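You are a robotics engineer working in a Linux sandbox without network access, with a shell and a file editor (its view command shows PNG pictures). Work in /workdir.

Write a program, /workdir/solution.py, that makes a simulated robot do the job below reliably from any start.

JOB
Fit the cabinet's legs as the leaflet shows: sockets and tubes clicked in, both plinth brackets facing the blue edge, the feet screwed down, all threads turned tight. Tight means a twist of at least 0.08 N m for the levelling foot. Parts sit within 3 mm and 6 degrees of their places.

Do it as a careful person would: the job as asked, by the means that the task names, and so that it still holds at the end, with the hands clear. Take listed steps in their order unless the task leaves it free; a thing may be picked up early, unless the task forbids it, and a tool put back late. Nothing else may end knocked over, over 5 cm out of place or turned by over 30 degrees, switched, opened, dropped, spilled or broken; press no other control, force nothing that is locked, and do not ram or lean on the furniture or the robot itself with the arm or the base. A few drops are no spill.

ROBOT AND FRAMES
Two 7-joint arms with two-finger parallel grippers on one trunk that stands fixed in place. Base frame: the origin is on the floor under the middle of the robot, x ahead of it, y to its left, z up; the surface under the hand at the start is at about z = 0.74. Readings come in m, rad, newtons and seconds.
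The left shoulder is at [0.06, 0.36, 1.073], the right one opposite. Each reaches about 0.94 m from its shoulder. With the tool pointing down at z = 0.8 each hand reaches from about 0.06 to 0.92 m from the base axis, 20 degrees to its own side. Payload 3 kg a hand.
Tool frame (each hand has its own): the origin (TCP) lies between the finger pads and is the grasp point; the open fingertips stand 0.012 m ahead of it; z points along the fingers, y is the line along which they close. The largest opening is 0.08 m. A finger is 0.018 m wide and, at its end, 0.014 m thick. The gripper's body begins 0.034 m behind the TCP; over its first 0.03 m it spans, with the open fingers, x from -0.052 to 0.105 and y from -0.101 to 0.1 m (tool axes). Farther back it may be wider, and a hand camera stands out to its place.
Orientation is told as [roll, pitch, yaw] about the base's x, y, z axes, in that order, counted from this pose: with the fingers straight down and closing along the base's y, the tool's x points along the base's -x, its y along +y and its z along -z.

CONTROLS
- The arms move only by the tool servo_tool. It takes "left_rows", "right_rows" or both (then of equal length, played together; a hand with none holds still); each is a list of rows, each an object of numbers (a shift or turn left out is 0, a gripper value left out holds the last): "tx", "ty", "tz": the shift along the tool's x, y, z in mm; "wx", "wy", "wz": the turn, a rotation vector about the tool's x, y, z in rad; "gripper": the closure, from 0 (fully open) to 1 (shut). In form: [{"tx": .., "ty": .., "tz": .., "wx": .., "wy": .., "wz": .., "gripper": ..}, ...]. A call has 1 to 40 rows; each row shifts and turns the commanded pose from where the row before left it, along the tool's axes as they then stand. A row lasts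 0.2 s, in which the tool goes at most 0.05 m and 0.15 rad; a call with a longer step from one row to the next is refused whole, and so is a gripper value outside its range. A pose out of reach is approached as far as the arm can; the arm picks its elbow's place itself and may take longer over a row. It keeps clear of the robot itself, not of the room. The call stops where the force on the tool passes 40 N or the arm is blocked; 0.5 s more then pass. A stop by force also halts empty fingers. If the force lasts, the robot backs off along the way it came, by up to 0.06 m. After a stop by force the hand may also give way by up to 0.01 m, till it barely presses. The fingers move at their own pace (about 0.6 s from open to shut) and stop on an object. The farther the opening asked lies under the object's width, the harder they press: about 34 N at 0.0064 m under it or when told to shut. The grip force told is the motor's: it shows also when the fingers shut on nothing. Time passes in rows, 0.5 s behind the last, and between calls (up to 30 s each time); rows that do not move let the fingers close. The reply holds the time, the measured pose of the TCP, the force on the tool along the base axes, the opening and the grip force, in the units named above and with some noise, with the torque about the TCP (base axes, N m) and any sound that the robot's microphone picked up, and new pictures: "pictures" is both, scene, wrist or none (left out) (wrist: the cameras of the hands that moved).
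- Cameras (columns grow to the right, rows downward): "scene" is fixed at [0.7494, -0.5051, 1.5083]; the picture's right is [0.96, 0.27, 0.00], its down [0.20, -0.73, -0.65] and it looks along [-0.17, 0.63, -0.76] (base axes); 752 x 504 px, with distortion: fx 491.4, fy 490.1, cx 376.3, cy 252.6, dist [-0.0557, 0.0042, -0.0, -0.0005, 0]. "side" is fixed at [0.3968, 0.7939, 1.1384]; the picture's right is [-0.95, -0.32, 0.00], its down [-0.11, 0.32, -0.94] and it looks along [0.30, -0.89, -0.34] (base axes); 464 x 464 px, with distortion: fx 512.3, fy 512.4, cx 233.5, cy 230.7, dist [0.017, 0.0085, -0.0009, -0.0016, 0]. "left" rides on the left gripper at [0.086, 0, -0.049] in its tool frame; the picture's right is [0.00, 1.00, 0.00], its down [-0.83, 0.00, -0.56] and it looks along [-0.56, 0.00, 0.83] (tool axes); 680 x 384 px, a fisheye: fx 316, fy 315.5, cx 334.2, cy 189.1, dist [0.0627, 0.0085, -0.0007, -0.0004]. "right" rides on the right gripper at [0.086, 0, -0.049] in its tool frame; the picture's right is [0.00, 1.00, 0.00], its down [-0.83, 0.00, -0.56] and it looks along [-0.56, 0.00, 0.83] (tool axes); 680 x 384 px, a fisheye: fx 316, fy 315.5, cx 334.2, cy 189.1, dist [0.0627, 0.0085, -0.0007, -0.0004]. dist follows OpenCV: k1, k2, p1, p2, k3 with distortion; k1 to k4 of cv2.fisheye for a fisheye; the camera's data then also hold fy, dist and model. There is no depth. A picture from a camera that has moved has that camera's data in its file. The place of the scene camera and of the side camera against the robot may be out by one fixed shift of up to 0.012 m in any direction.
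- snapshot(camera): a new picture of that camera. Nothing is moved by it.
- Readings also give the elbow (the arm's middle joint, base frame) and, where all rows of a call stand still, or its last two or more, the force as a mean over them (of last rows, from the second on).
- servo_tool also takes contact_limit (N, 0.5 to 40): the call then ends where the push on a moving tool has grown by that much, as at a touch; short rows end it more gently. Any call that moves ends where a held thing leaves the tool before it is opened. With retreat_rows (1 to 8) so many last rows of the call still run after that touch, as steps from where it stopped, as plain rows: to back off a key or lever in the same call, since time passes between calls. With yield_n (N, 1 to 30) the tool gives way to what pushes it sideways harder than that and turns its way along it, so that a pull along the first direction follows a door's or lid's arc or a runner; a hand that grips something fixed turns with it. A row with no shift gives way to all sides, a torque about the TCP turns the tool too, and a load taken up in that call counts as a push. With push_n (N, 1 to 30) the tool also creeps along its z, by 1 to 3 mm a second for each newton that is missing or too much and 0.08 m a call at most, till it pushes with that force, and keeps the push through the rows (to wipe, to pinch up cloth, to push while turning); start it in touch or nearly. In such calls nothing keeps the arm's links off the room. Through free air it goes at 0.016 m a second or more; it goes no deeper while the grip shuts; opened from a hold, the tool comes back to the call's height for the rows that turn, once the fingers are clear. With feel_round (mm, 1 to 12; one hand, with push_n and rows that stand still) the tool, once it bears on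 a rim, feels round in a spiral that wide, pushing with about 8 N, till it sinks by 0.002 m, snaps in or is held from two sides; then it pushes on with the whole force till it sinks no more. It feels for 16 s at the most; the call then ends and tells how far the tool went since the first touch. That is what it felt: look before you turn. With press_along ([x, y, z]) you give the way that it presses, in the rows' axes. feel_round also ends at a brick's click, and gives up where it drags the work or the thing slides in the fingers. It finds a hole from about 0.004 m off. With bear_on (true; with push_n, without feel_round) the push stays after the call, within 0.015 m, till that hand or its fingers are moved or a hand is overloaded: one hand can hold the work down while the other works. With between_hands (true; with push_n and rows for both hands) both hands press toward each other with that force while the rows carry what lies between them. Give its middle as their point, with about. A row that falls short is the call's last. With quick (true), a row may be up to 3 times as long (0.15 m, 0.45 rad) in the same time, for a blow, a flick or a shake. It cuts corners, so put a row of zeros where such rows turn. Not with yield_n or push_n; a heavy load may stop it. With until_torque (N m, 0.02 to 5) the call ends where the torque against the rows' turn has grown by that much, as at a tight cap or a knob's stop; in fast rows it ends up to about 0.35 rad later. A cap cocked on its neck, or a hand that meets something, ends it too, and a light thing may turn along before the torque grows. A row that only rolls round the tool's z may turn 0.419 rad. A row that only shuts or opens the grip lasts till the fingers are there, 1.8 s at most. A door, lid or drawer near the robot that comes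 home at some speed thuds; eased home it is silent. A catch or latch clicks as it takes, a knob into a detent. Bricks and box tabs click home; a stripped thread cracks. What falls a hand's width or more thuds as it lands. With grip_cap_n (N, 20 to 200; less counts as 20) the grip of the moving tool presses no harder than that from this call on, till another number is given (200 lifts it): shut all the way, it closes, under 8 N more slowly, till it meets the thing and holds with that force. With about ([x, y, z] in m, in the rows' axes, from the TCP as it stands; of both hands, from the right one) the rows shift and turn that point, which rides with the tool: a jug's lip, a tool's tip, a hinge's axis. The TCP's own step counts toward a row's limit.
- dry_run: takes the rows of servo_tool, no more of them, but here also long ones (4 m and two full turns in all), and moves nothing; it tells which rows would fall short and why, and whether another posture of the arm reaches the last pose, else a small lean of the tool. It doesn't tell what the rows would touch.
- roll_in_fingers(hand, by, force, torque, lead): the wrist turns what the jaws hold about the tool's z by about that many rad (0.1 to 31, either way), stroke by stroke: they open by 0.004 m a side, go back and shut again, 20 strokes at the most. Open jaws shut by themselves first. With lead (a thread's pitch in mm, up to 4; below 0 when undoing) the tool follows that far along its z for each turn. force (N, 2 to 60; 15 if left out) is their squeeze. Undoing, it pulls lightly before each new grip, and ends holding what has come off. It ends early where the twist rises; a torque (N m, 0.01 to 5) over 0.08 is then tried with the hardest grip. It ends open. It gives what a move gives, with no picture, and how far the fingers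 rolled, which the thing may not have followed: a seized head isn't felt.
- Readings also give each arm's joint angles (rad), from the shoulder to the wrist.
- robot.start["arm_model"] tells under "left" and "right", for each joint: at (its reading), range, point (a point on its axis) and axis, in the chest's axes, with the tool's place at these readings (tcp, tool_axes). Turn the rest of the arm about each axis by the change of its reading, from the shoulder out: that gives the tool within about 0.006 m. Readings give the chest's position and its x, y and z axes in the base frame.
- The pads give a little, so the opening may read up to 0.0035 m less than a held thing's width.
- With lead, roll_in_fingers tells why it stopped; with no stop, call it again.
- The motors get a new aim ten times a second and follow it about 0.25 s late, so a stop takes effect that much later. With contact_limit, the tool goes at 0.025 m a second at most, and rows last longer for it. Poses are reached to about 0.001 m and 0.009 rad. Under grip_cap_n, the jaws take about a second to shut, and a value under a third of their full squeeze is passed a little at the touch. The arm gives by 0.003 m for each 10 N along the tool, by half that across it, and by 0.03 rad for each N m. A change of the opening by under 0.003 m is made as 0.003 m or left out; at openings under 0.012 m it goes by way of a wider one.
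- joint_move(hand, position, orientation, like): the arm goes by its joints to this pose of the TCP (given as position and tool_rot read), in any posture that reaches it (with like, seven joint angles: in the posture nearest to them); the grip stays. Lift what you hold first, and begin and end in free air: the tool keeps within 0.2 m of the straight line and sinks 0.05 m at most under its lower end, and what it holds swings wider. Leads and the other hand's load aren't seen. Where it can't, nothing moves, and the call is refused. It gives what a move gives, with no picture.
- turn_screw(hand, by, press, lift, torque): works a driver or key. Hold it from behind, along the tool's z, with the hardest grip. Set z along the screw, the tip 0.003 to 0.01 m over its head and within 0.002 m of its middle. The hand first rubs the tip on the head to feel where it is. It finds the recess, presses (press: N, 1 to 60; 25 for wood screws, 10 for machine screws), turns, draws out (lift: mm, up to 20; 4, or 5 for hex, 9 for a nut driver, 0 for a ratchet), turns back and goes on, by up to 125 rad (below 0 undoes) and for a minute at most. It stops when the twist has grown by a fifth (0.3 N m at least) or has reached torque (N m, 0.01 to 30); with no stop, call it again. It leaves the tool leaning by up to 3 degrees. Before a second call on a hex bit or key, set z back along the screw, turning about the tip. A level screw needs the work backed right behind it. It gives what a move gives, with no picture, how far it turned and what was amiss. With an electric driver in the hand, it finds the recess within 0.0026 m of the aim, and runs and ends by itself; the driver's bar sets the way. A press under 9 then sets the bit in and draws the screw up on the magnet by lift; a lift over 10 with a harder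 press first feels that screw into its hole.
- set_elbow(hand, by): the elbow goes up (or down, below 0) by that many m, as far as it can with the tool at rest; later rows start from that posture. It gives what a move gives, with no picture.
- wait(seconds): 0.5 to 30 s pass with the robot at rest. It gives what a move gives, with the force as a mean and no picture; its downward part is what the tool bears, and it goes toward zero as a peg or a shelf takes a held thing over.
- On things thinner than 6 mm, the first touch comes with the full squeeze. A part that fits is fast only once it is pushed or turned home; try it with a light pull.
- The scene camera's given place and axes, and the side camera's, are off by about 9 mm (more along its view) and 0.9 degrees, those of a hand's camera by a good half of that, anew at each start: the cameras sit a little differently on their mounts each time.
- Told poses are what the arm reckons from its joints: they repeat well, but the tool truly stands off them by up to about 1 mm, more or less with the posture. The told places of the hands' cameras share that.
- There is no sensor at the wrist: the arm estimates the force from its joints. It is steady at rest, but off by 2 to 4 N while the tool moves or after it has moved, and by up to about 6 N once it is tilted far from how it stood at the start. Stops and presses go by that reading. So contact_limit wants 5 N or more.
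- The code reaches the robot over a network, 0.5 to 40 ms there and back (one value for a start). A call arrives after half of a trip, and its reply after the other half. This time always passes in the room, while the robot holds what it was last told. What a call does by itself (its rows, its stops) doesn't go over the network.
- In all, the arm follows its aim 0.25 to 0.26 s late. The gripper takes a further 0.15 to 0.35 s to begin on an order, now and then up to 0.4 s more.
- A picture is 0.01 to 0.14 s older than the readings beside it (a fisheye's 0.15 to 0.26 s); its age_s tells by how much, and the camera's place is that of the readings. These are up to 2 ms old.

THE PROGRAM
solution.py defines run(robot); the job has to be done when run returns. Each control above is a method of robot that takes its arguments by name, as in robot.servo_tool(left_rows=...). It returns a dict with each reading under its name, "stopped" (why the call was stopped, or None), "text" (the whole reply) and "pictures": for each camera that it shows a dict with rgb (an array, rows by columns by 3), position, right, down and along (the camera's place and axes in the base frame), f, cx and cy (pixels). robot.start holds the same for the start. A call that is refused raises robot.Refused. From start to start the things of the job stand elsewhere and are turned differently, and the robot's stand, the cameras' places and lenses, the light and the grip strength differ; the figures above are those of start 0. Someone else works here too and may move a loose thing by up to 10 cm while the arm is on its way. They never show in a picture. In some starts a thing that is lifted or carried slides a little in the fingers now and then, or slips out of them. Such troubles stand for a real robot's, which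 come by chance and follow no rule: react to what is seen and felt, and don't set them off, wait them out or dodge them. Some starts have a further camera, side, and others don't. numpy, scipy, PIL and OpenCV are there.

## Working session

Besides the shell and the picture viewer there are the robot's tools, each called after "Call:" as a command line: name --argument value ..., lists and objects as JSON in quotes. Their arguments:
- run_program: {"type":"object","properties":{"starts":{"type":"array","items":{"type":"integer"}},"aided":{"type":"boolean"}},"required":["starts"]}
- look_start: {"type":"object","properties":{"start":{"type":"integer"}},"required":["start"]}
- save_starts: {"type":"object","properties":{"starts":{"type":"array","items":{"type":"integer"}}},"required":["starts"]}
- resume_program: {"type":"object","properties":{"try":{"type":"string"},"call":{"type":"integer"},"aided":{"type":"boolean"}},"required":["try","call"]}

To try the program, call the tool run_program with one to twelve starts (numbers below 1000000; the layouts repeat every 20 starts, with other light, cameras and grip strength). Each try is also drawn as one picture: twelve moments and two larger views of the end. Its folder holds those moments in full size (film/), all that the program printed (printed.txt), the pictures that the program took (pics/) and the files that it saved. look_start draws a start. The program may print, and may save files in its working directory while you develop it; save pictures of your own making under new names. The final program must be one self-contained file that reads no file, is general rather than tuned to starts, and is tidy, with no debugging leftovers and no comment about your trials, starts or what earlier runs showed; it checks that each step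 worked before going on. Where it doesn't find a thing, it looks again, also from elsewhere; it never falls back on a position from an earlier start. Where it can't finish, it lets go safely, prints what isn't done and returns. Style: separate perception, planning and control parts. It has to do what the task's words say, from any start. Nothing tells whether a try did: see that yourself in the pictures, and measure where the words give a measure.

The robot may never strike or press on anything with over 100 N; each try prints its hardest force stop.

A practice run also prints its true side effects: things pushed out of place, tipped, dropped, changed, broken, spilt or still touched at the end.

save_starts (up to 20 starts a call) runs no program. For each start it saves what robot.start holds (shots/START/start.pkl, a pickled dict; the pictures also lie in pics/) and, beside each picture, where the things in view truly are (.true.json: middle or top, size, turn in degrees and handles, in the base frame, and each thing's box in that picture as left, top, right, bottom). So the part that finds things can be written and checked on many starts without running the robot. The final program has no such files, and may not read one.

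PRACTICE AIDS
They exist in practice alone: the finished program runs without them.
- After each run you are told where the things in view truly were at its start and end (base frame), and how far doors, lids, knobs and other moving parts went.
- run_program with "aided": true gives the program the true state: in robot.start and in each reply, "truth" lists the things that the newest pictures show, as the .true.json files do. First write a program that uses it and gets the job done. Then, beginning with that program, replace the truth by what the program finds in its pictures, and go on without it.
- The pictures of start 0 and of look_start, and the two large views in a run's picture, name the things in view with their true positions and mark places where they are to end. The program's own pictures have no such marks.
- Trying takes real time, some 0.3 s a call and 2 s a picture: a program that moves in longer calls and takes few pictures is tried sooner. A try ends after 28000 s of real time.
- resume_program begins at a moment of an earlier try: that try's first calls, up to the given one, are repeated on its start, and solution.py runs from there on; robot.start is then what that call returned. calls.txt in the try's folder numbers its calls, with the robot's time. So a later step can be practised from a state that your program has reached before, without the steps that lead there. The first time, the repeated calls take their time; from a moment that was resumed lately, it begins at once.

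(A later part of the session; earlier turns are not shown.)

```bash
cd /workdir; cat dev/debug.py dev/faults.py dev/story.sh dev/ed.py build.sh; ls; ls runs 2>/dev/null | tail -5; cat dev/mc2.py
```

```text
# ---------------- development logging (not part of the final file) ----------------
import sys as _sys, time as _time, pickle as _pickle, traceback as _tb
np.set_printoptions(precision=1, suppress=True, linewidth=200)
def P(*a):
    with open('log.txt', 'a') as f: print(*a, file=f)
_CAP = 2600
_T = {'truth': None, 'n': 0, 't': 0}
def _rv(R): return np.degrees(Rotation.from_matrix(R).as_rotvec())
def _near(part):
    T = [t for t in (_T['truth'] or []) if part.shape.name in t['name']]
    if not T: return ''
    t = min(T, key=lambda t: np.linalg.norm(np.array(t['centre']) - part.middle))
    return f"true-fit {(np.array(t['centre']) - part.middle) * 1e3} tilt {t.get('tilt')} yaw {t.get('yaw')}"
class _Robot:
    def __init__(s, r): s._r = r; s.start = r.start; s.Refused = r.Refused
    def __getattr__(s, k):
        f = getattr(s._r, k)
        def g(**kw):
            who = _sys._getframe(1); names = []
            while who and len(names) < 7: names.append(who.f_code.co_name); who = who.f_back
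            names = [n for n in names if not n.startswith(('_', '<')) and n not in ('travel', 'go', 'g', 'w')][:2]
            if _T['t'] > _CAP: P('CAP'); raise SystemExit('cap')
            r = f(**kw); _T['n'] += 1
            if r.get('truth'): _T['truth'] = r['truth']
            side = kw.get('hand') or ('left' if 'left_rows' in kw else 'right')
            if k == 'dry_run':
                if 'every row' not in r['text']: P('   dry', side, r['text'][:150].replace('\n', ' '))
                return r
            if side + '_position' not in r: return r
            _T['t'] = r['t']
            P(f"{r['t']:6.1f} {side[0]} {'<'.join(names):22s} p={np.array(r[side + '_position']) * 1e3} r={np.degrees(r[side + '_tool_rot'])} F={np.array(r[side + '_wrist_force'])} g={r[side + '_finger_gap'] * 1e3:.1f} q={np.array(r[side + '_joint angles'])[[2, 4, 5, 6]]}",
              r.get('heard') or '', str(r.get('stopped') or '')[:110], 'PIC' if r.get('pictures') else '')
            return r
        return g
_refine = refine
def refine(part, views, others, spread, *a, **k):
    pose, sup = _refine(part, views, others, spread, *a, **k)
    who = _sys._getframe(1).f_code.co_name
    if who.startswith(('sight', 'recheck')):
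        P(f"     {who} {part.shape.name} d={(pose.p - part.pose.p) * 1e3} rot={_rv(pose.R @ part.pose.R.T)} sup={sup:.2f}", _near(part.at(pose)) if who != 'sight_leg' else pose.p * 1e3)
    return pose, sup
_find = find_parts
def find_parts(views, known, furniture, wanted, centre, fallen, **k):
    if fallen:
        _T['k'] = _T.get('k', 0) + 1; pk = lambda p: (p.shape.name, p.pose.p, p.pose.R)
        _pickle.dump(dict(views=[(v.raw, v.pose.p, v.pose.R, v.tool.p, v.tool.R, v.focal, v.centre, v.bend) for v in views], known=[pk(p) for p in known], panel=pk([f for f in furniture if f.shape.name == 'panel'][0]), wanted={s.name: n for s, n in wanted.items()}, centre=centre, k=k, truth=_T['truth']), open('case%02d.pkl' % _T['k'], 'wb'))
    t = _time.time(); r = _find(views, known, furniture, wanted, centre, fallen, **k)
    P('  find_parts', 'case%02d' % _T.get('k', 0), 'rough' * ('least' in k), len(views), {k.name: v for k, v in wanted.items() if v}, centre[0] * 1e3, f'{_time.time() - t:.1f}s')
    for p in r: P('     found', p.shape.name, p.pose.p * 1e3, 'tilt %.0f sup %.2f' % (np.degrees(p.pose.tilt), _refine(p, views, known + furniture, [1e-4] * 6, windows=(2,))[1] if fallen else 1), _near(p))
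    return r
_fih = find_in_hand
def find_in_hand(held, view, others):
    t = _time.time(); pose, sup = _fih(held, view, others)
    P(f"     sight_hold {held.shape.name} d={(pose.p - held.pose.p) * 1e3} rot={_rv(pose.R @ held.pose.R.T)} sup={sup:.2f}", _near(held.at(pose)), f'{_time.time() - t:.1f}s'); return pose, sup
_cal = calibrate
def calibrate(views, panel):
    c, p = _cal(views, panel); P('  calibrate', len(views), c.p * 1e3, _rv(c.R), p.p * 1e3, _rv(p.R)); return c, p
def _wrap(cls, name, show):
    f = getattr(cls, name)
    def w(self, *a, **k):
        try: r = f(self, *a, **k)
        except Setback as e:
            raise
        show(self, r, *a); return r
    setattr(cls, name, w)
_wrap(Job, 'sight_entered', lambda s, r, part, leg, views: P(f"     entered {part.shape.name} n={len(views)} sup={_T.get('sup', 0):.2f} over seat {(part.pose.p - s.scene.place(part.shape, leg).p) * 1e3} yaw {np.degrees(wrap(heading(part.pose.R[:, 0]) - heading(s.scene.panel.R[:, 0]))):.1f}", _near(part)))
_wrap(Job, 'fit', lambda s, r, shape, leg: P('== fit', shape.name, leg.name, shape in leg.fitted, 'owed', s.clicks_owed, 'calls', _T['n'], 't', _T['t']))
_fol = find_on_leg
def find_on_leg(*a):
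    r = _fol(*a); _T['sup'] = r[1]
    if r[1] < SURE: P('     find_on_leg sup %.2f' % r[1])
    return r
_choose = Job.choose
def _ch(self, plans, purpose):
    t = _time.time(); r = _choose(self, plans, purpose); g = getattr(r, 'grip', None)
    if g: P('  plan', 'FIT' if r.enters else 'SET' if r.goal else 'work', purpose, f'{_time.time() - t:.1f}s', g.arm.side, g.part.middle * 1e3, 'tilt %.0f lean %.0f skew %.0f w %.0f' % (*np.degrees([g.guise.tilt, lean(g.tool), lean(g.hold)]), g.grasp.width * 1e3),
            '-> %s tilt %.0f lean %.0f' % (r.goal.p * 1e3, np.degrees(r.goal.tilt), np.degrees(lean(r.goal @ g.hold))) if r.goal and not r.enters else '')
    else: P('  plan nudge', purpose, (r.track[2].p - r.track[1].p) * 1e3, f'{_time.time() - t:.1f}s', r.arm.side, 'gap', r.gap, 'lean %.0f' % np.degrees(lean(r.track[0])), 'y.along %.2f' % (r.track[0].R[:, 1] @ r.along))
    return r
Job.choose = _ch
_run = run
_said = []
def print(*a, file=None, _p=print):
    if file: return _p(*a, file=file)
    _said.append(' '.join(map(str, a))); P('>>', *a)
def run(robot):
    try:
        _run(_Robot(robot)); _sys.stdout.write(f'{len(_said) - 1} setbacks; {_said[-1][:200]}\n')
    except SystemExit: _sys.stdout.write('cap\n')
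    except Exception:
        P(_tb.format_exc()); raise


# ---------------- development fault injection (not part of the final file) ----------------
_F = {'rng': None, 'drops': {}}
DROP, SLIDE, MOST, TILT, YAW = 0.3, 0.1, 1, 0.0, 0.5
_carry, _pick, _init, _rd, _sh = Job.carry, Job.pick, Job.__init__, Job.run_down, Job.sight_hold
def _finit(self, robot):
    _F['rng'] = np.random.default_rng(int(abs(robot.start['pictures']['left']['f']) * 1e3 + np.asarray(robot.start['pictures']['left']['rgb']).sum()) + SEED); _init(self, robot)
def _fpick(self, grip):
    _pick(self, grip); rng = _F['rng']; grip.fresh = True; grip.tilted = False
    if rng.random() < SLIDE:
        d = Pose(np.array([rng.uniform(-.002, .002), 0, rng.uniform(-.005, .005)]), turn(rng.uniform(-.15, .15) * Y))
        grip.hold = grip.hold @ d; P('## FAULT slide', d.p * 1e3, _rv(d.R))
    elif grip.part.shape is FOOT and rng.random() < TILT:
        grip.hold = grip.hold @ Pose(0 * Z, turn(0.065 * Y)); grip.tilted = True; P('## FAULT tilt')
def _fsh(self, grip, view):
    return grip.part.at(view.tool @ grip.hold.inverse()) if grip.tilted else _sh(self, grip, view)
def _frd(self, grip, axes, leg):
    rng = _F['rng']; _rd(self, grip, axes, leg)
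    if rng.random() < YAW:
        a = rng.choice([-1, 1]) * rng.uniform(0.09, 0.6); arm = grip.arm
        P('## FAULT yaw %.0f' % np.degrees(a))
        arm.creep(arm.pose.turned(turn(a * Z), leg.base), 12)
        grip.hold = Pose(0 * Z, turn(a * Z)) @ grip.hold
def _fcarry(self, grip, goal):
    rng, arm, shape = _F['rng'], grip.arm, grip.part.shape
    if getattr(grip, 'fresh', False) and _F['drops'].get(shape, 0) < MOST and rng.random() < DROP * (1 + (shape is BRACKET)):
        _F['drops'][shape] = _F['drops'].get(shape, 0) + 1
        way = route(arm, goal @ grip.hold, grip.grasp.width, self.obstacles(), grip.part.at(grip.hold.inverse()))
        rows = arm._rows(way, 0.04); k = min(int(rng.integers(1, 7)), len(rows) - 1)
        rows = rows[:k + 2]; rows[k] = dict(rows[k], gripper=1 - min(WIDEST, grip.grasp.width + 0.008) / WIDEST)
        P('## FAULT drop', shape.name, k)
        arm._servo(rows + [{}] * 3); arm._servo([{'gripper': 1.0}]); arm.holding = False
        r = arm.robot.snapshot(camera='scene')
        if r.get('truth'):
            P('## truth', [(np.round(t['centre'], 3).tolist(), t.get('tilt'), t.get('yaw')) for t in r['truth'] if shape.name in t['name']])
        raise Setback('the part slipped out of the fingers')
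    grip.fresh = False
    return _carry(self, grip, goal)
Job.carry, Job.pick, Job.__init__, Job.run_down, Job.sight_hold = _fcarry, _fpick, _finit, _frd, _fsh
SEED = 0
#!/bin/bash
# story.sh run starts...
r=$1; shift
for s in "$@"; do echo "--- $s"; awk '/plan FIT|FAULT drop|^>>/{on=1} on' /workdir/runs/${r}_start$s/log.txt | grep -E "^>>|^## (FAULT (drop|tilt|yaw))|plan SET|plan nudge|found|False|owed [^0]|pop|plan .*lean [1-9]|plan .* w [0-9] |entered bracket n=[23]|Trace|Error" | cut -c1-${W:-170}; done
def sub(f, a, b, n=1):
    f='/workdir/'+f
    s=open(f).read(); assert s.count(a)>=1, (f,a); open(f,'w').write(s.replace(a,b) if n==0 else s.replace(a,b,n))
M,PE,SE,PL,C,J,D=['src/1_models.py','src/2_perception.py','src/3_search.py','src/4_planning.py','src/5_control.py','src/6_job.py','dev/debug.py']
#!/bin/bash
# build.sh [extra files]: assemble solution.py from src/
cd /workdir; cat src/[1-9]_*.py "$@" > solution.py; python3 -m py_compile solution.py && wc -l solution.py
__pycache__
build.sh
dev
pics
runs
shots
solution.py
src
src_019
src_023
start0
025_start109
025_start110
025_start111
025_start112
025_start26
from mc import *
COM={'socket':(0,0,.022),'tube':(0,0,.05),'bracket':(.009,0,.0095),'foot':(0,0,.054)}
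def sdf(obs,P): return np.min([o.distance(P) for o in obs],axis=0)
def fall(sc,shape,xy,R,rng,z=.95):
    pts=np.vstack([s.skin(0.005) for s in shape.solids])-COM[shape.name]; rad=np.sqrt((pts**2).sum(1).mean())
    c=np.r_[xy,z]; allo=[o for o in sc.obstacles()]
    for _ in range(30):
        d=sdf(allo,c+pts@R.T).min()
        if d<.0003: break
        c=c-d*Z
    mu=rng.uniform(.05,.35); hist=[]
    for it in range(400):
        obs=[o for o in allo if o.distance(c)<.09]
        c0,R0=c,R; c=c-.0012*Z
        for k in range(12):
            r=pts@R.T; d=sdf(obs,c+r) if obs else np.ones(1)
            i=np.argsort(d)[:6]; i=i[d[i]<-1e-4]
            if not len(i): break
            P=c+r[i]; n=unit(np.stack([sdf(obs,P+1e-4*e)-sdf(obs,P-1e-4*e) for e in np.eye(3)],1))
            Jm=np.hstack([n,np.cross(r[i],n)/rad])
            from scipy.optimize import nnls
            A=np.linalg.cholesky(Jm@Jm.T+1e-3*np.eye(len(i))); lam=nnls(A.T,np.linalg.solve(A,-d[i]))[0]; v=Jm.T@lam
            c=c+v[:3]; R=turn(v[3:]/rad)@R
        hist.append(c[2])
        if c[2]<.72: return None
        if len(hist)>12 and hist[-12]-hist[-1]<11*.0012*mu*mu*.3: break
    return Part(shape,Pose(c-R@COM[shape.name],R))
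def make(shape,seed):
    rng=np.random.default_rng(seed); sc,arms,leg,home=stage(shape,rng)
    while True:
        s=rng.random()*.14; xy=home.pose.p[:2]+s*unit(leg.base[:2]-home.pose.p[:2])+rng.normal(size=2)*.03
        if not(.5<xy[0]<.82 and -.29<xy[1]<.39): continue
        p=fall(sc,shape,xy,Rotation.random(random_state=rng.integers(1e9)).as_matrix(),rng)
        if p and p.middle[2]<.815: return sc,arms,leg,p
def trial2(shape,seed):
    f=f'/tmp/mc_{shape.name}_{seed}.pkl'
    if os.path.exists(f):
        sc,arms,leg,_=stage(shape,np.random.default_rng(seed)); p=Part(shape,Pose(*pickle.load(open(f,'rb'))))
    else:
        sc,arms,leg,p=make(shape,seed); pickle.dump((p.pose.p,p.pose.R),open(f,'wb'))
    sc.loose.append(p); t=time.time()
    story=['%d@%d,%d,%d h%d'%(np.degrees(p.pose.tilt),*(p.middle*1e3),np.degrees(heading(p.pose.axis)))]; ok=False
    for k in range(8):
        pl=next(prog.bringing_plans(sc,arms,shape,leg),None)
        if not pl: story.append('NONE'); break
        if isinstance(pl,Push):
            sh=pl.track[2].p-pl.track[1].p-.005*pl.along; story.append('PUSH %s gap %d lean %d'%((sh[:2]*1e3).round(),pl.gap*1e3,np.degrees(lean(pl.track[0])))); sc.loose.remove(p)
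            p=fall(sc,shape,p.pose(np.array(COM[shape.name]))[:2]+sh[:2],p.pose.R,np.random.default_rng(0),p.pose(np.array(COM[shape.name]))[2]+.003); sc.loose.append(p); continue
        q=pl.grip.part
        if pl.enters: story.append('FIT'); ok=True; break
        story.append('%s %s w%d %d>%d t%d'%('set' if q is p else 'CLEAR '+q.shape.name,pl.grip.arm.side[0],pl.grip.grasp.width*1e3,np.degrees(lean(pl.grip.tool)),np.degrees(lean(pl.goal@pl.grip.hold)),np.degrees(pl.goal.tilt)))
        q.pose=drop(sc,q.shape,q.at(pl.goal).middle[:2],pl.goal.R).pose
    return ok,k,f"{shape.name} {seed} {leg.name} {', '.join(story)} {time.time()-t:.0f}s"
if __name__=='__main__':
    for shape in KIT:
        if shape.name[0] not in sys.argv[1]: continue
        R=[]
        for s in (range(int(sys.argv[2])) if len(sys.argv)==3 else map(int,sys.argv[2:])):
            R.append(r:=trial2(shape,s))
            if not r[0] or 'CLEAR' in r[2] or 'PUSH' in r[2] or os.environ.get('V'): print(r[2],flush=True)
        print('==',shape.name,sum(r[0] for r in R),'of',len(R),'moves',np.bincount([r[1] for r in R if r[0]]),flush=True)
```

```bash
cd /workdir; grep -n -B32 -A12 "the foot is not seen" runs/025_start26/log.txt | cut -c1-250 | head -90
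```

```text
445- 909.7 l settle_at<lead_in      p=[758.4 -51.4 952.9] r=[ -0.6 -45.1   0.7] F=[ 2.1 -0.8 -0.7] g=55.0 q=[-0.7  0.   0.2  0.8]   
446- 916.6 l feel_in<lead_in        p=[754.9 -50.1 928.4] r=[ -1.2 -44.6   0.9] F=[ 3.8 -0.6  1.6] g=55.0 q=[-0.7  0.   0.2  0.8]  stopped in row 3 (left hand): it sank and bears again, or is held from two sides; the commanded pose is now th 
447- 917.7 l set_gap<let_go         p=[754.8 -50.1 928.3] r=[ -1.1 -44.6   0.9] F=[ 3.5 -0.5  0.8] g=70.0 q=[-0.7  0.   0.2  0.8]   
448- 919.2 l let_go<lead_in         p=[713.7 -49.4 970.8] r=[ -1.2 -44.6   0.9] F=[ 1.3 -1.5 -0.1] g=70.0 q=[-0.8 -0.   0.2  0.8]   PIC
449-     entered foot n=1 sup=0.78 over seat [-4.   0.8 12.9] yaw -180.0 true-fit [1.6 0.2 0.5] tilt 0 yaw 80.0
450- 923.5 l park<make_way          p=[ 440.   479.1 1073.6] r=[ 0.2 -0.2 -0.2] F=[ 1.6 -2.4 -0.6] g=80.0 q=[-1.  -0.7  1.3  0.3]   
451-  plan work turn the foot 2.9s right [753.4 -50.2 896.5] tilt 0 lean 0 skew 0 w 56 
452- 927.3 r move<approach          p=[753.7 -47.8 988.3] r=[ 0.  -0.1 -3.3] F=[ 0.7 -1.3  0.2] g=70.0 q=[ 0.3 -0.2  1.3  0.6]   PIC
453-     sight_part foot d=[ 1.1 -0.3  0. ] rot=[ 0.  0. -0.] sup=0.85 true-fit [0.4 0.5 0.5] tilt 0 yaw 80.0
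454- 928.5 r settle_at<approach     p=[754.3 -49.2 973.4] r=[ 0.1 -0.1 -3.3] F=[ 0.2 -0.9 -0.7] g=70.0 q=[ 0.2 -0.2  1.2  0.6]   
455- 931.2 r creep<approach         p=[754.3 -49.2 928.1] r=[ 0.1 -0.1 -3.3] F=[ 0.2 -0.9  2.9] g=70.0 q=[ 0.2 -0.2  1.1  0.6]   
456- 995.3 r screw<screw_down       p=[754.9 -49.2 917.6] r=[  0.7   0.4 -73.9] F=[ 0.5 -1.6  0. ] g=70.0 q=[-0.1  0.1  1.1  1.7]   
457-1021.0 r screw<screw_down       p=[755.  -50.  916.2] r=[-0.7 -0.1 57.9] F=[ 0.9 -1.5  0.7] g=69.5 q=[ 0.2 -0.2  1.1 -0.5]  the twist at the wrist rose to the torque asked for 
458-1034.2 r screw<screw_down       p=[755.1 -50.1 916.4] r=[-0.2  0.1 47.8] F=[ 0.2 -1.5  0.7] g=70.7 q=[ 0.2 -0.2  1.1 -0.3]  the twist at the wrist rose to the torque asked for 
459-1035.2 r set_gap<screw_down     p=[755.1 -50.1 916.5] r=[-0.3  0.1 47.8] F=[ 0.1 -1.7  0.8] g=79.8 q=[ 0.2 -0.2  1.1 -0.3]   
460-1036.7 r screw_down<advance     p=[754.2 -50.2 976.3] r=[-0.3  0.1 47.8] F=[ 0.4 -0.3  1.8] g=79.8 q=[ 0.2 -0.2  1.2 -0.3]   PIC
461-     entered foot n=1 sup=0.94 over seat [-2.4 -0.1  0.3] yaw 176.5 true-fit [0.  1.2 1.1] tilt 0 yaw 84.0
462-== fit foot leg 3 True owed 0 calls 390 t 1036.7
463-  plan FIT take a foot 0.4s right [ 540.5 -253.2  795.4] tilt 0 lean 0 skew 0 w 56 
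464-1039.7 r move<approach          p=[ 540.1 -250.5  886.4] r=[ 0.  -0.4 14.8] F=[-0.4 -1.5  0.2] g=69.8 q=[ 0.1 -0.   0.6 -0. ]   PIC
465-     sight_part foot d=[-0.2 -0.   0. ] rot=[-0.  0.  0.] sup=0.88 true-fit [-0.3  0.2  0.6] tilt 0 yaw -90.0
466-1040.7 r settle_at<approach     p=[ 539.8 -251.   872.2] r=[-0.1  0.3 14.8] F=[-0.6 -1.  -0.7] g=69.8 q=[ 0.1 -0.   0.5 -0. ]   
467-1043.5 r creep<approach         p=[ 539.8 -251.3  827.1] r=[ 0.3  0.1 15.3] F=[-0.8  0.3  1.6] g=69.8 q=[ 0.1 -0.1  0.4 -0. ]   
468-1044.5 r close_on<pick          p=[ 539.8 -251.2  827.5] r=[ 0.4  0.1 15.3] F=[0.4 0.  0. ] g=55.0 q=[ 0.1 -0.1  0.4 -0. ]  stopped in row 1 (right hand): the force on the tool passed its limit at 40 N (the readings are from after the 
469-1048.6 r move<carry             p=[ 575.6  -49.3 1009.4] r=[ 0.4  0.1 15.3] F=[ 0.1 -1.  -0.3] g=55.0 q=[ 0.2 -0.1  1.   0.3]   PIC
470-     sight_hold foot d=[-24.6  -5.3   4.9] rot=[-4.7 21.2 -0. ] sup=0.16 true-fit [189.7   3.6 -94.6] tilt 0 yaw 84.0 0.6s
471-     sight_leg tube d=[-0.8  0.6  0. ] rot=[0. 0. 0.] sup=1.00 [575.7 -50.2 779.4]
472-1050.8 r settle_at<lead_in      p=[575.2 -48.3 953.1] r=[ 0.4  0.1 15.3] F=[ 1.  -1.3  0.5] g=55.0 q=[ 0.2 -0.1  0.9  0.3]   
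473-1063.3 r feel_in<lead_in        p=[575.8 -47.9 873.5] r=[ 0.4  0.1 15.3] F=[-0.1 -0.1 -0.5] g=55.0 q=[ 0.2 -0.1  0.7  0.4]   
474-1064.5 r set_gap<let_go         p=[575.8 -47.9 873.5] r=[ 0.4  0.1 15.3] F=[ 0.  -0.1 -0.4] g=70.0 q=[ 0.2 -0.1  0.7  0.4]   
475-1066.0 r let_go<lead_in         p=[575.4 -48.2 933.3] r=[ 0.4  0.1 15.3] F=[-1.7 -1.8  0.3] g=70.0 q=[ 0.2 -0.1  0.8  0.3]   PIC
476-     find_on_leg sup 0.14
477:>> foot on leg 1: the foot is not seen on leg 1
478-1067.4 r set_gap<release        p=[575.4 -48.2 933.2] r=[ 0.4  0.1 15.3] F=[-1.7 -1.8  0.3] g=80.0 q=[ 0.2 -0.1  0.8  0.3]   
479-1069.8 r creep<release          p=[575.8 -49.2 973.1] r=[ 0.4  0.1 15.3] F=[-0.1 -1.3  0.4] g=80.0 q=[ 0.2 -0.1  0.9  0.3]   
480-1071.3 r move<look_round        p=[ 605.3  -40.1 1017.4] r=[-0.1 21.3 15.7] F=[ 1.5 -2.2  0.9] g=80.0 q=[ 0.2 -0.   1.6  0.3]   PIC
481-1073.5 r move<look_round        p=[447.  -84.7 980. ] r=[  0.1 -18.9  15.4] F=[1.2 0.1 0. ] g=80.0 q=[ 0.3 -0.2  0.4  0.5]   PIC
482-1076.7 r move<look_round        p=[ 566.5 -137.5 1002. ] r=[-0.3 -7.6 84.2] F=[-0.1  0.7  0.4] g=80.0 q=[ 0.   0.2  0.8 -1.2]   PIC
483-1081.5 r move<look_round        p=[ 521.4   23.1 1002.3] r=[ -0.3  -7.5 -53.2] F=[-0.2 -0.3  0.3] g=80.0 q=[ 0.  -0.2  1.   1.7]   PIC
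484-     recheck foot d=[-0.5  2.1  0.1] rot=[-0.  0.  0.] sup=0.13 true-fit [179.2  -2.2  43.4] tilt 0 yaw 84.0
485-  find_parts case11 rough 4 {'foot': 1} [575.7 -50.  774.4] 1.7s
486-     found foot [ 539.8 -253.4  757.1] tilt 0 sup 0.83 true-fit [-0.8  0.4  0.9] tilt 0 yaw -90.0
487-1085.7 r move<look_round        p=[ 535.2 -238.7  933.8] r=[  0.1  -1.7 -74. ] F=[-0.5 -0.6  1.8] g=80.0 q=[-0.2 -0.   0.7  1.6]   PIC
488-1089.9 r move<look_round        p=[ 629.4 -242.4  901.4] r=[-0.1 44.1  6.2] F=[ 2.  -1.7  2.6] g=80.0 q=[-0.   0.1  1.8  0.1]   PIC
489-1091.5 r move<look_round        p=[ 587.5 -247.4  926.7] r=[ 0.1 23.9  6.3] F=[ 1.  -1.8  1. ] g=80.0 q=[-0.   0.1  1.3  0.1]   PIC
```

```bash
cd /workdir; grep -n -B22 -A4 "the foot is not" runs/025_start109/log.txt | cut -c1-230 | head -120
```

```text
524-1168.4 r move<look_round        p=[ 630.5 -243.5  903.3] r=[ 0.2 44.1  6.6] F=[-1.7  0.5  1.8] g=79.8 q=[ 0.4 -0.2  1.8  0.2]   PIC
525-1170.0 r move<look_round        p=[ 588.3 -248.2  927.6] r=[ 0.1 23.9  6.4] F=[-0.1  0.6  0.3] g=79.8 q=[ 0.5 -0.1  1.3  0.2]   PIC
526-1171.7 r move<look_round        p=[ 513.1 -257.   933.7] r=[-0.1 -7.3  6.5] F=[-0.4 -1.   0.6] g=79.8 q=[0.5 0.  0.5 0.1]   PIC
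527-1174.9 r move<look_round        p=[ 538.  -266.7  935.5] r=[ 0.  -1.8 86.4] F=[-1.9 -0.9  0.7] g=79.8 q=[ 0.4  0.   0.7 -1.3]   PIC
528-  find_parts case17  5 {'foot': 1} [ 538.3 -252.1  795.8] 2.2s
529-     found foot [ 538.8 -252.1  757.6] tilt 0 sup 0.88 true-fit [ 1.2 -0.9  0.4] tilt 0 yaw -90.0
530-  plan FIT take a foot 1.8s right [ 538.8 -252.1  795.6] tilt 0 lean 0 skew 0 w 56 
531-1180.2 r move<approach          p=[ 540.7 -255.   888.2] r=[ 0.3  0.  14.9] F=[-0.4 -0.8  1. ] g=69.8 q=[ 0.3 -0.1  0.6  0. ]   PIC
532-     sight_part foot d=[0.  0.3 0. ] rot=[-0. -0.  0.] sup=0.70 true-fit [ 1.2 -1.3  0.4] tilt 0 yaw -90.0
533-1181.4 r settle_at<approach     p=[ 539.8 -253.3  873.3] r=[-0.4  0.2 15. ] F=[-1.2 -0.8  1.1] g=69.8 q=[ 0.4 -0.2  0.5  0.1]   
534-1182.3 r settle_at<approach     p=[ 540.5 -254.   873.5] r=[ 0.3 -0.1 15. ] F=[-0.8 -0.8  1.4] g=69.8 q=[ 0.4 -0.1  0.5  0.1]   
535-1185.0 r creep<approach         p=[ 540.  -253.6  828. ] r=[-0.2 -0.2 15. ] F=[-1.4  0.7  0.4] g=69.8 q=[ 0.3 -0.3  0.4  0.1]   
536-1186.0 r close_on<pick          p=[ 540.1 -253.8  828.1] r=[-0.3 -0.2 15. ] F=[-0.1 -0.7  1.4] g=55.3 q=[ 0.3 -0.3  0.4  0.1]  stopped in row 1 (right hand): the force on the tool passed its limit at 40 N (the readings are fro
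537-## FAULT slide [-1.2  0.  -0.9] [ 0.  -8.2  0. ]
538-1190.1 r move<carry             p=[ 577.3  -50.1 1012.5] r=[-0.2 -8.4 15.3] F=[ 0.  -1.5  0.9] g=55.8 q=[ 0.5 -0.2  0.8  0.4]   PIC
539-     sight_hold foot d=[-11.1   1.4 -11.9] rot=[-0.9 11.2 -0.2] sup=0.20 true-fit [182.8  -4.7 -81.4] tilt 0 yaw -73.0 0.7s
540-     sight_leg tube d=[-0.3  0.2  0. ] rot=[0. 0. 0.] sup=1.00 [573.9 -48.2 780.1]
541-1192.4 r settle_at<lead_in      p=[576.1 -50.2 954.8] r=[-0.2 -8.3 15.3] F=[-1.1 -0.2  1. ] g=55.8 q=[ 0.4 -0.3  0.7  0.5]   
542-1204.9 r feel_in<lead_in        p=[576.  -50.1 875. ] r=[-0.2 -8.3 15.3] F=[-1.   0.2  2.2] g=55.8 q=[ 0.4 -0.4  0.5  0.6]   
543-1206.0 r set_gap<let_go         p=[576.  -50.1 875. ] r=[-0.2 -8.3 15.3] F=[-1.   0.1  2.2] g=69.8 q=[ 0.4 -0.4  0.5  0.6]   
544-1207.5 r let_go<lead_in         p=[567.7 -52.4 934.2] r=[-0.2 -8.3 15.3] F=[-1.2  0.2 -1.3] g=69.8 q=[ 0.4 -0.3  0.6  0.5]   PIC
545-     find_on_leg sup 0.24
546:>> foot on leg 1: the foot is not seen on leg 1
547-1208.9 r set_gap<release        p=[567.7 -52.3 934.1] r=[-0.2 -8.3 15.3] F=[-1.2  0.2 -1.2] g=79.8 q=[ 0.4 -0.3  0.6  0.5]   
548-1211.2 r creep<release          p=[562.  -53.3 974.2] r=[-0.2 -8.3 15.3] F=[-1.9 -0.9 -0.2] g=79.8 q=[ 0.5 -0.2  0.7  0.4]   
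549-1213.0 r move<look_round        p=[ 597.7  -43.4 1018.2] r=[-0.2 21.  15.4] F=[-0.3 -0.1  1.4] g=79.8 q=[ 0.4 -0.1  1.6  0.3]   PIC
550-1215.2 r move<look_round        p=[439.5 -88.2 981.8] r=[  0.1 -19.1  15.9] F=[-0.7 -0.8  1.2] g=79.8 q=[ 0.5 -0.   0.4  0.4]   PIC
--
566-1244.7 r settle_at<approach     p=[ 539.  -253.7  873.2] r=[ 0.1 -0.1 15. ] F=[-1.9  0.3  1.5] g=69.8 q=[ 0.1 -0.   0.5 -0. ]   
567-1247.2 r creep<approach         p=[ 539.1 -254.5  828.8] r=[-0.1  0.3 15. ] F=[-1.3  0.4  0.6] g=69.8 q=[ 0.1 -0.1  0.4 -0. ]   
568-1248.9 r close_on<pick          p=[ 539.1 -254.5  828.8] r=[ 0.   0.3 15. ] F=[-1.3  0.4  0.6] g=54.5 q=[ 0.1 -0.   0.4 -0. ]   
569-1253.0 r move<carry             p=[ 575.3  -50.3 1010.1] r=[-0.2  0.2 14.9] F=[-1.1 -0.5 -0.8] g=54.5 q=[ 0.2 -0.1  1.   0.3]   PIC
570-     sight_hold foot d=[ 0.7 -0.4  0. ] rot=[ 0.4 -0.4  0. ] sup=0.82 true-fit [ 1.6 -1.8  0.8] tilt 0 yaw -89.0 0.7s
571-     sight_leg tube d=[-0.4 -0.4  0. ] rot=[0. 0. 0.] sup=1.00 [573.5 -48.7 780.1]
572-1255.3 r settle_at<lead_in      p=[574.2 -51.1 955.7] r=[-0.2  0.2 15. ] F=[-1.6 -0.5  1.5] g=54.5 q=[ 0.2 -0.1  0.9  0.3]   
573-1256.2 r settle_at<lead_in      p=[574.8 -52.  954.3] r=[ 0.3  0.3 15. ] F=[-2.1 -0.2  1.3] g=54.5 q=[ 0.2 -0.1  0.9  0.3]   
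574-1275.1 r feel_in<lead_in        p=[573.8 -51.2 929. ] r=[ 0.3 -0.1 13.5] F=[-1.   2.7  7.2] g=54.5 q=[ 0.2 -0.1  0.8  0.4]   
575-1276.6 r set_gap<let_go         p=[573.8 -51.2 929. ] r=[ 0.2 -0.1 13.5] F=[-1.6 -0.3  1.6] g=70.5 q=[ 0.2 -0.1  0.8  0.4]   
576-1278.2 r let_go<lead_in         p=[573.  -51.8 985.5] r=[ 0.5  0.4 13.5] F=[-0.9  0.4 -0.3] g=70.5 q=[ 0.2 -0.   0.9  0.3]   PIC
577-     entered foot n=1 sup=1.00 over seat [-0.3 -0.8 11.8] yaw -166.6 true-fit [ 0.8 -1.5  0.8] tilt 0 yaw -90.0
578-  plan work turn the foot 0.2s right [573.2 -49.5 896.2] tilt 0 lean 0 skew 0 w 56 
579-1279.5 r move<approach          p=[574.4 -51.8 988.9] r=[-0.1 -0.1 18.8] F=[-1.8  0.1 -0.3] g=70.5 q=[ 0.2 -0.1  0.9  0.3]   PIC
580-     sight_part foot d=[0.9 0.7 0. ] rot=[0. 0. 0.] sup=0.76 true-fit [-0.1 -2.3  0.8] tilt 0 yaw -90.0
581-1280.7 r settle_at<approach     p=[575.7 -50.9 974.1] r=[-0.1 -0.1 19.3] F=[-0.3 -0.1  1.2] g=70.5 q=[ 0.2 -0.1  0.9  0.3]   
582-1283.4 r creep<approach         p=[576.3 -51.1 928.3] r=[-0.1 -0.1 19.3] F=[-0.9 -0.1  2. ] g=70.5 q=[ 0.2 -0.1  0.8  0.3]   
583-1349.1 r screw<screw_down       p=[575.1 -50.9 917.2] r=[  0.7   0.1 -71.4] F=[-1.6 -0.3  0.7] g=71.0 q=[-0.   0.   0.8  1.8]   
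584-1368.6 r screw<screw_down       p=[575.3 -50.6 917.1] r=[ 0.  -0.8 25.1] F=[-2.1 -0.2  0.7] g=54.8 q=[ 0.2 -0.1  0.8  0.2]  the force on the tool passed its limit at 40 N (the readings are from after the stop); the commanded p
585-1369.8 r set_gap<screw_down     p=[575.3 -50.6 917.1] r=[ 0.  -0.7 25.1] F=[-2.  -0.3  0.3] g=79.8 q=[ 0.2 -0.1  0.8  0.2]   
586-1371.3 r screw_down<advance     p=[574.9 -50.9 977.4] r=[ 0.  -0.7 25.1] F=[-1.5 -0.6  0.2] g=79.8 q=[ 0.2 -0.1  0.9  0.2]   PIC
587-     entered foot n=1 sup=1.00 over seat [-0.4 -0.5 -0.1] yaw -161.0 true-fit [ 1.  -1.8  0.8] tilt 0 yaw -75.0
588:>> foot on leg 1: the foot is not down and tight
589-1372.3 r set_gap<release        p=[574.9 -50.8 977.3] r=[ 0.  -0.7 25.1] F=[-1.4 -0.6  0.2] g=79.8 q=[ 0.2 -0.1  0.9  0.2]   
590-1374.6 r creep<release          p=[ 574.7  -51.  1017.2] r=[ 0.  -0.8 25.1] F=[-2.3 -0.9 -0.4] g=79.8 q=[ 0.2 -0.1  1.   0.1]   
591-1376.3 r move<look_round        p=[ 604.6  -41.6 1019. ] r=[ 0.1 21.2 15.8] F=[-0.6  1.1  1.4] g=79.8 q=[ 0.2 -0.   1.6  0.3]   PIC
592-1378.5 r move<look_round        p=[446.7 -85.9 981. ] r=[  0.  -18.7  15.5] F=[-1.2 -0.8  1. ] g=79.8 q=[ 0.3 -0.2  0.4  0.5]   PIC
```

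```bash
cd /workdir; grep -h "passed its limit" runs/02[0-5]*/log.txt runs/019*/log.txt 2>/dev/null | awk '{print $3}' | sort | uniq -c; echo; grep -c "close_on<pick" runs/02[0-5]*/log.txt | awk -F: '{s+=$2} END {print s}'; grep -H "close_on<pick.*passed its limit" runs/02[0-5]*/log.txt | cut -c1-170; ls runs/025_start26; cat runs/025_start26/calls.txt | head -5; grep -n -i "force" runs/025_start26/calls.txt | head; ls runs | tr '\n' ' '
```

```text
      2 close_on<pick
      3 creep<push
     18 push<click_in
      1 screw<screw_down

320
runs/025_start109/log.txt:1186.0 r close_on<pick          p=[ 540.1 -253.8  828.1] r=[-0.3 -0.2 15. ] F=[-0.1 -0.7  1.4] g=55.3 q=[ 0.3 -0.3  0.4  0.1]  stopped in row 1 
runs/025_start26/log.txt:1044.5 r close_on<pick          p=[ 539.8 -251.2  827.5] r=[ 0.4  0.1 15.3] F=[0.4 0.  0. ] g=55.0 q=[ 0.1 -0.1  0.4 -0. ]  stopped in row 1 (rig
calls.txt
case01.pkl
case02.pkl
case03.pkl
case04.pkl
case05.pkl
case06.pkl
case07.pkl
case08.pkl
case09.pkl
case10.pkl
case11.pkl
case12.pkl
film
film.png
log.txt
pics
printed.txt
solution.py
1 2.6 s servo_tool
2 2.6 s dry_run
3 4.6 s servo_tool
4 4.6 s dry_run
5 7.8 s servo_tool
002_start0 003_start0 003_start1 003_start15 003_start6 004_start0 005_start0 006_start0 007_start0 008_start0 009_start1 009_start2 009_start3 009_start4 009_start5 009_start6 009_start7 009_start8 010_start0 010_start8 011_start0 012_start0 013_start0 013_start1 014_start1 014_start2 014_start3 014_start4 014_start5 014_start6 014_start7 014_start8 015_start1 015_start2 015_start3 015_start4 015_start5 015_start6 015_start7 015_start9 016_start6 017_start6 018_start6 019_start20 019_start21 019_start22 019_start23 019_start24 019_start25 019_start26 019_start27 019_start28 019_start29 019_start30 019_start31 020_start21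 021_start21 022_start21 023_start100 023_start101 023_start102 023_start103 023_start104 023_start105 024_start106 024_start107 024_start108 024_start26 025_start107 025_start109 025_start110 025_start111 025_start112 025_start26 
```

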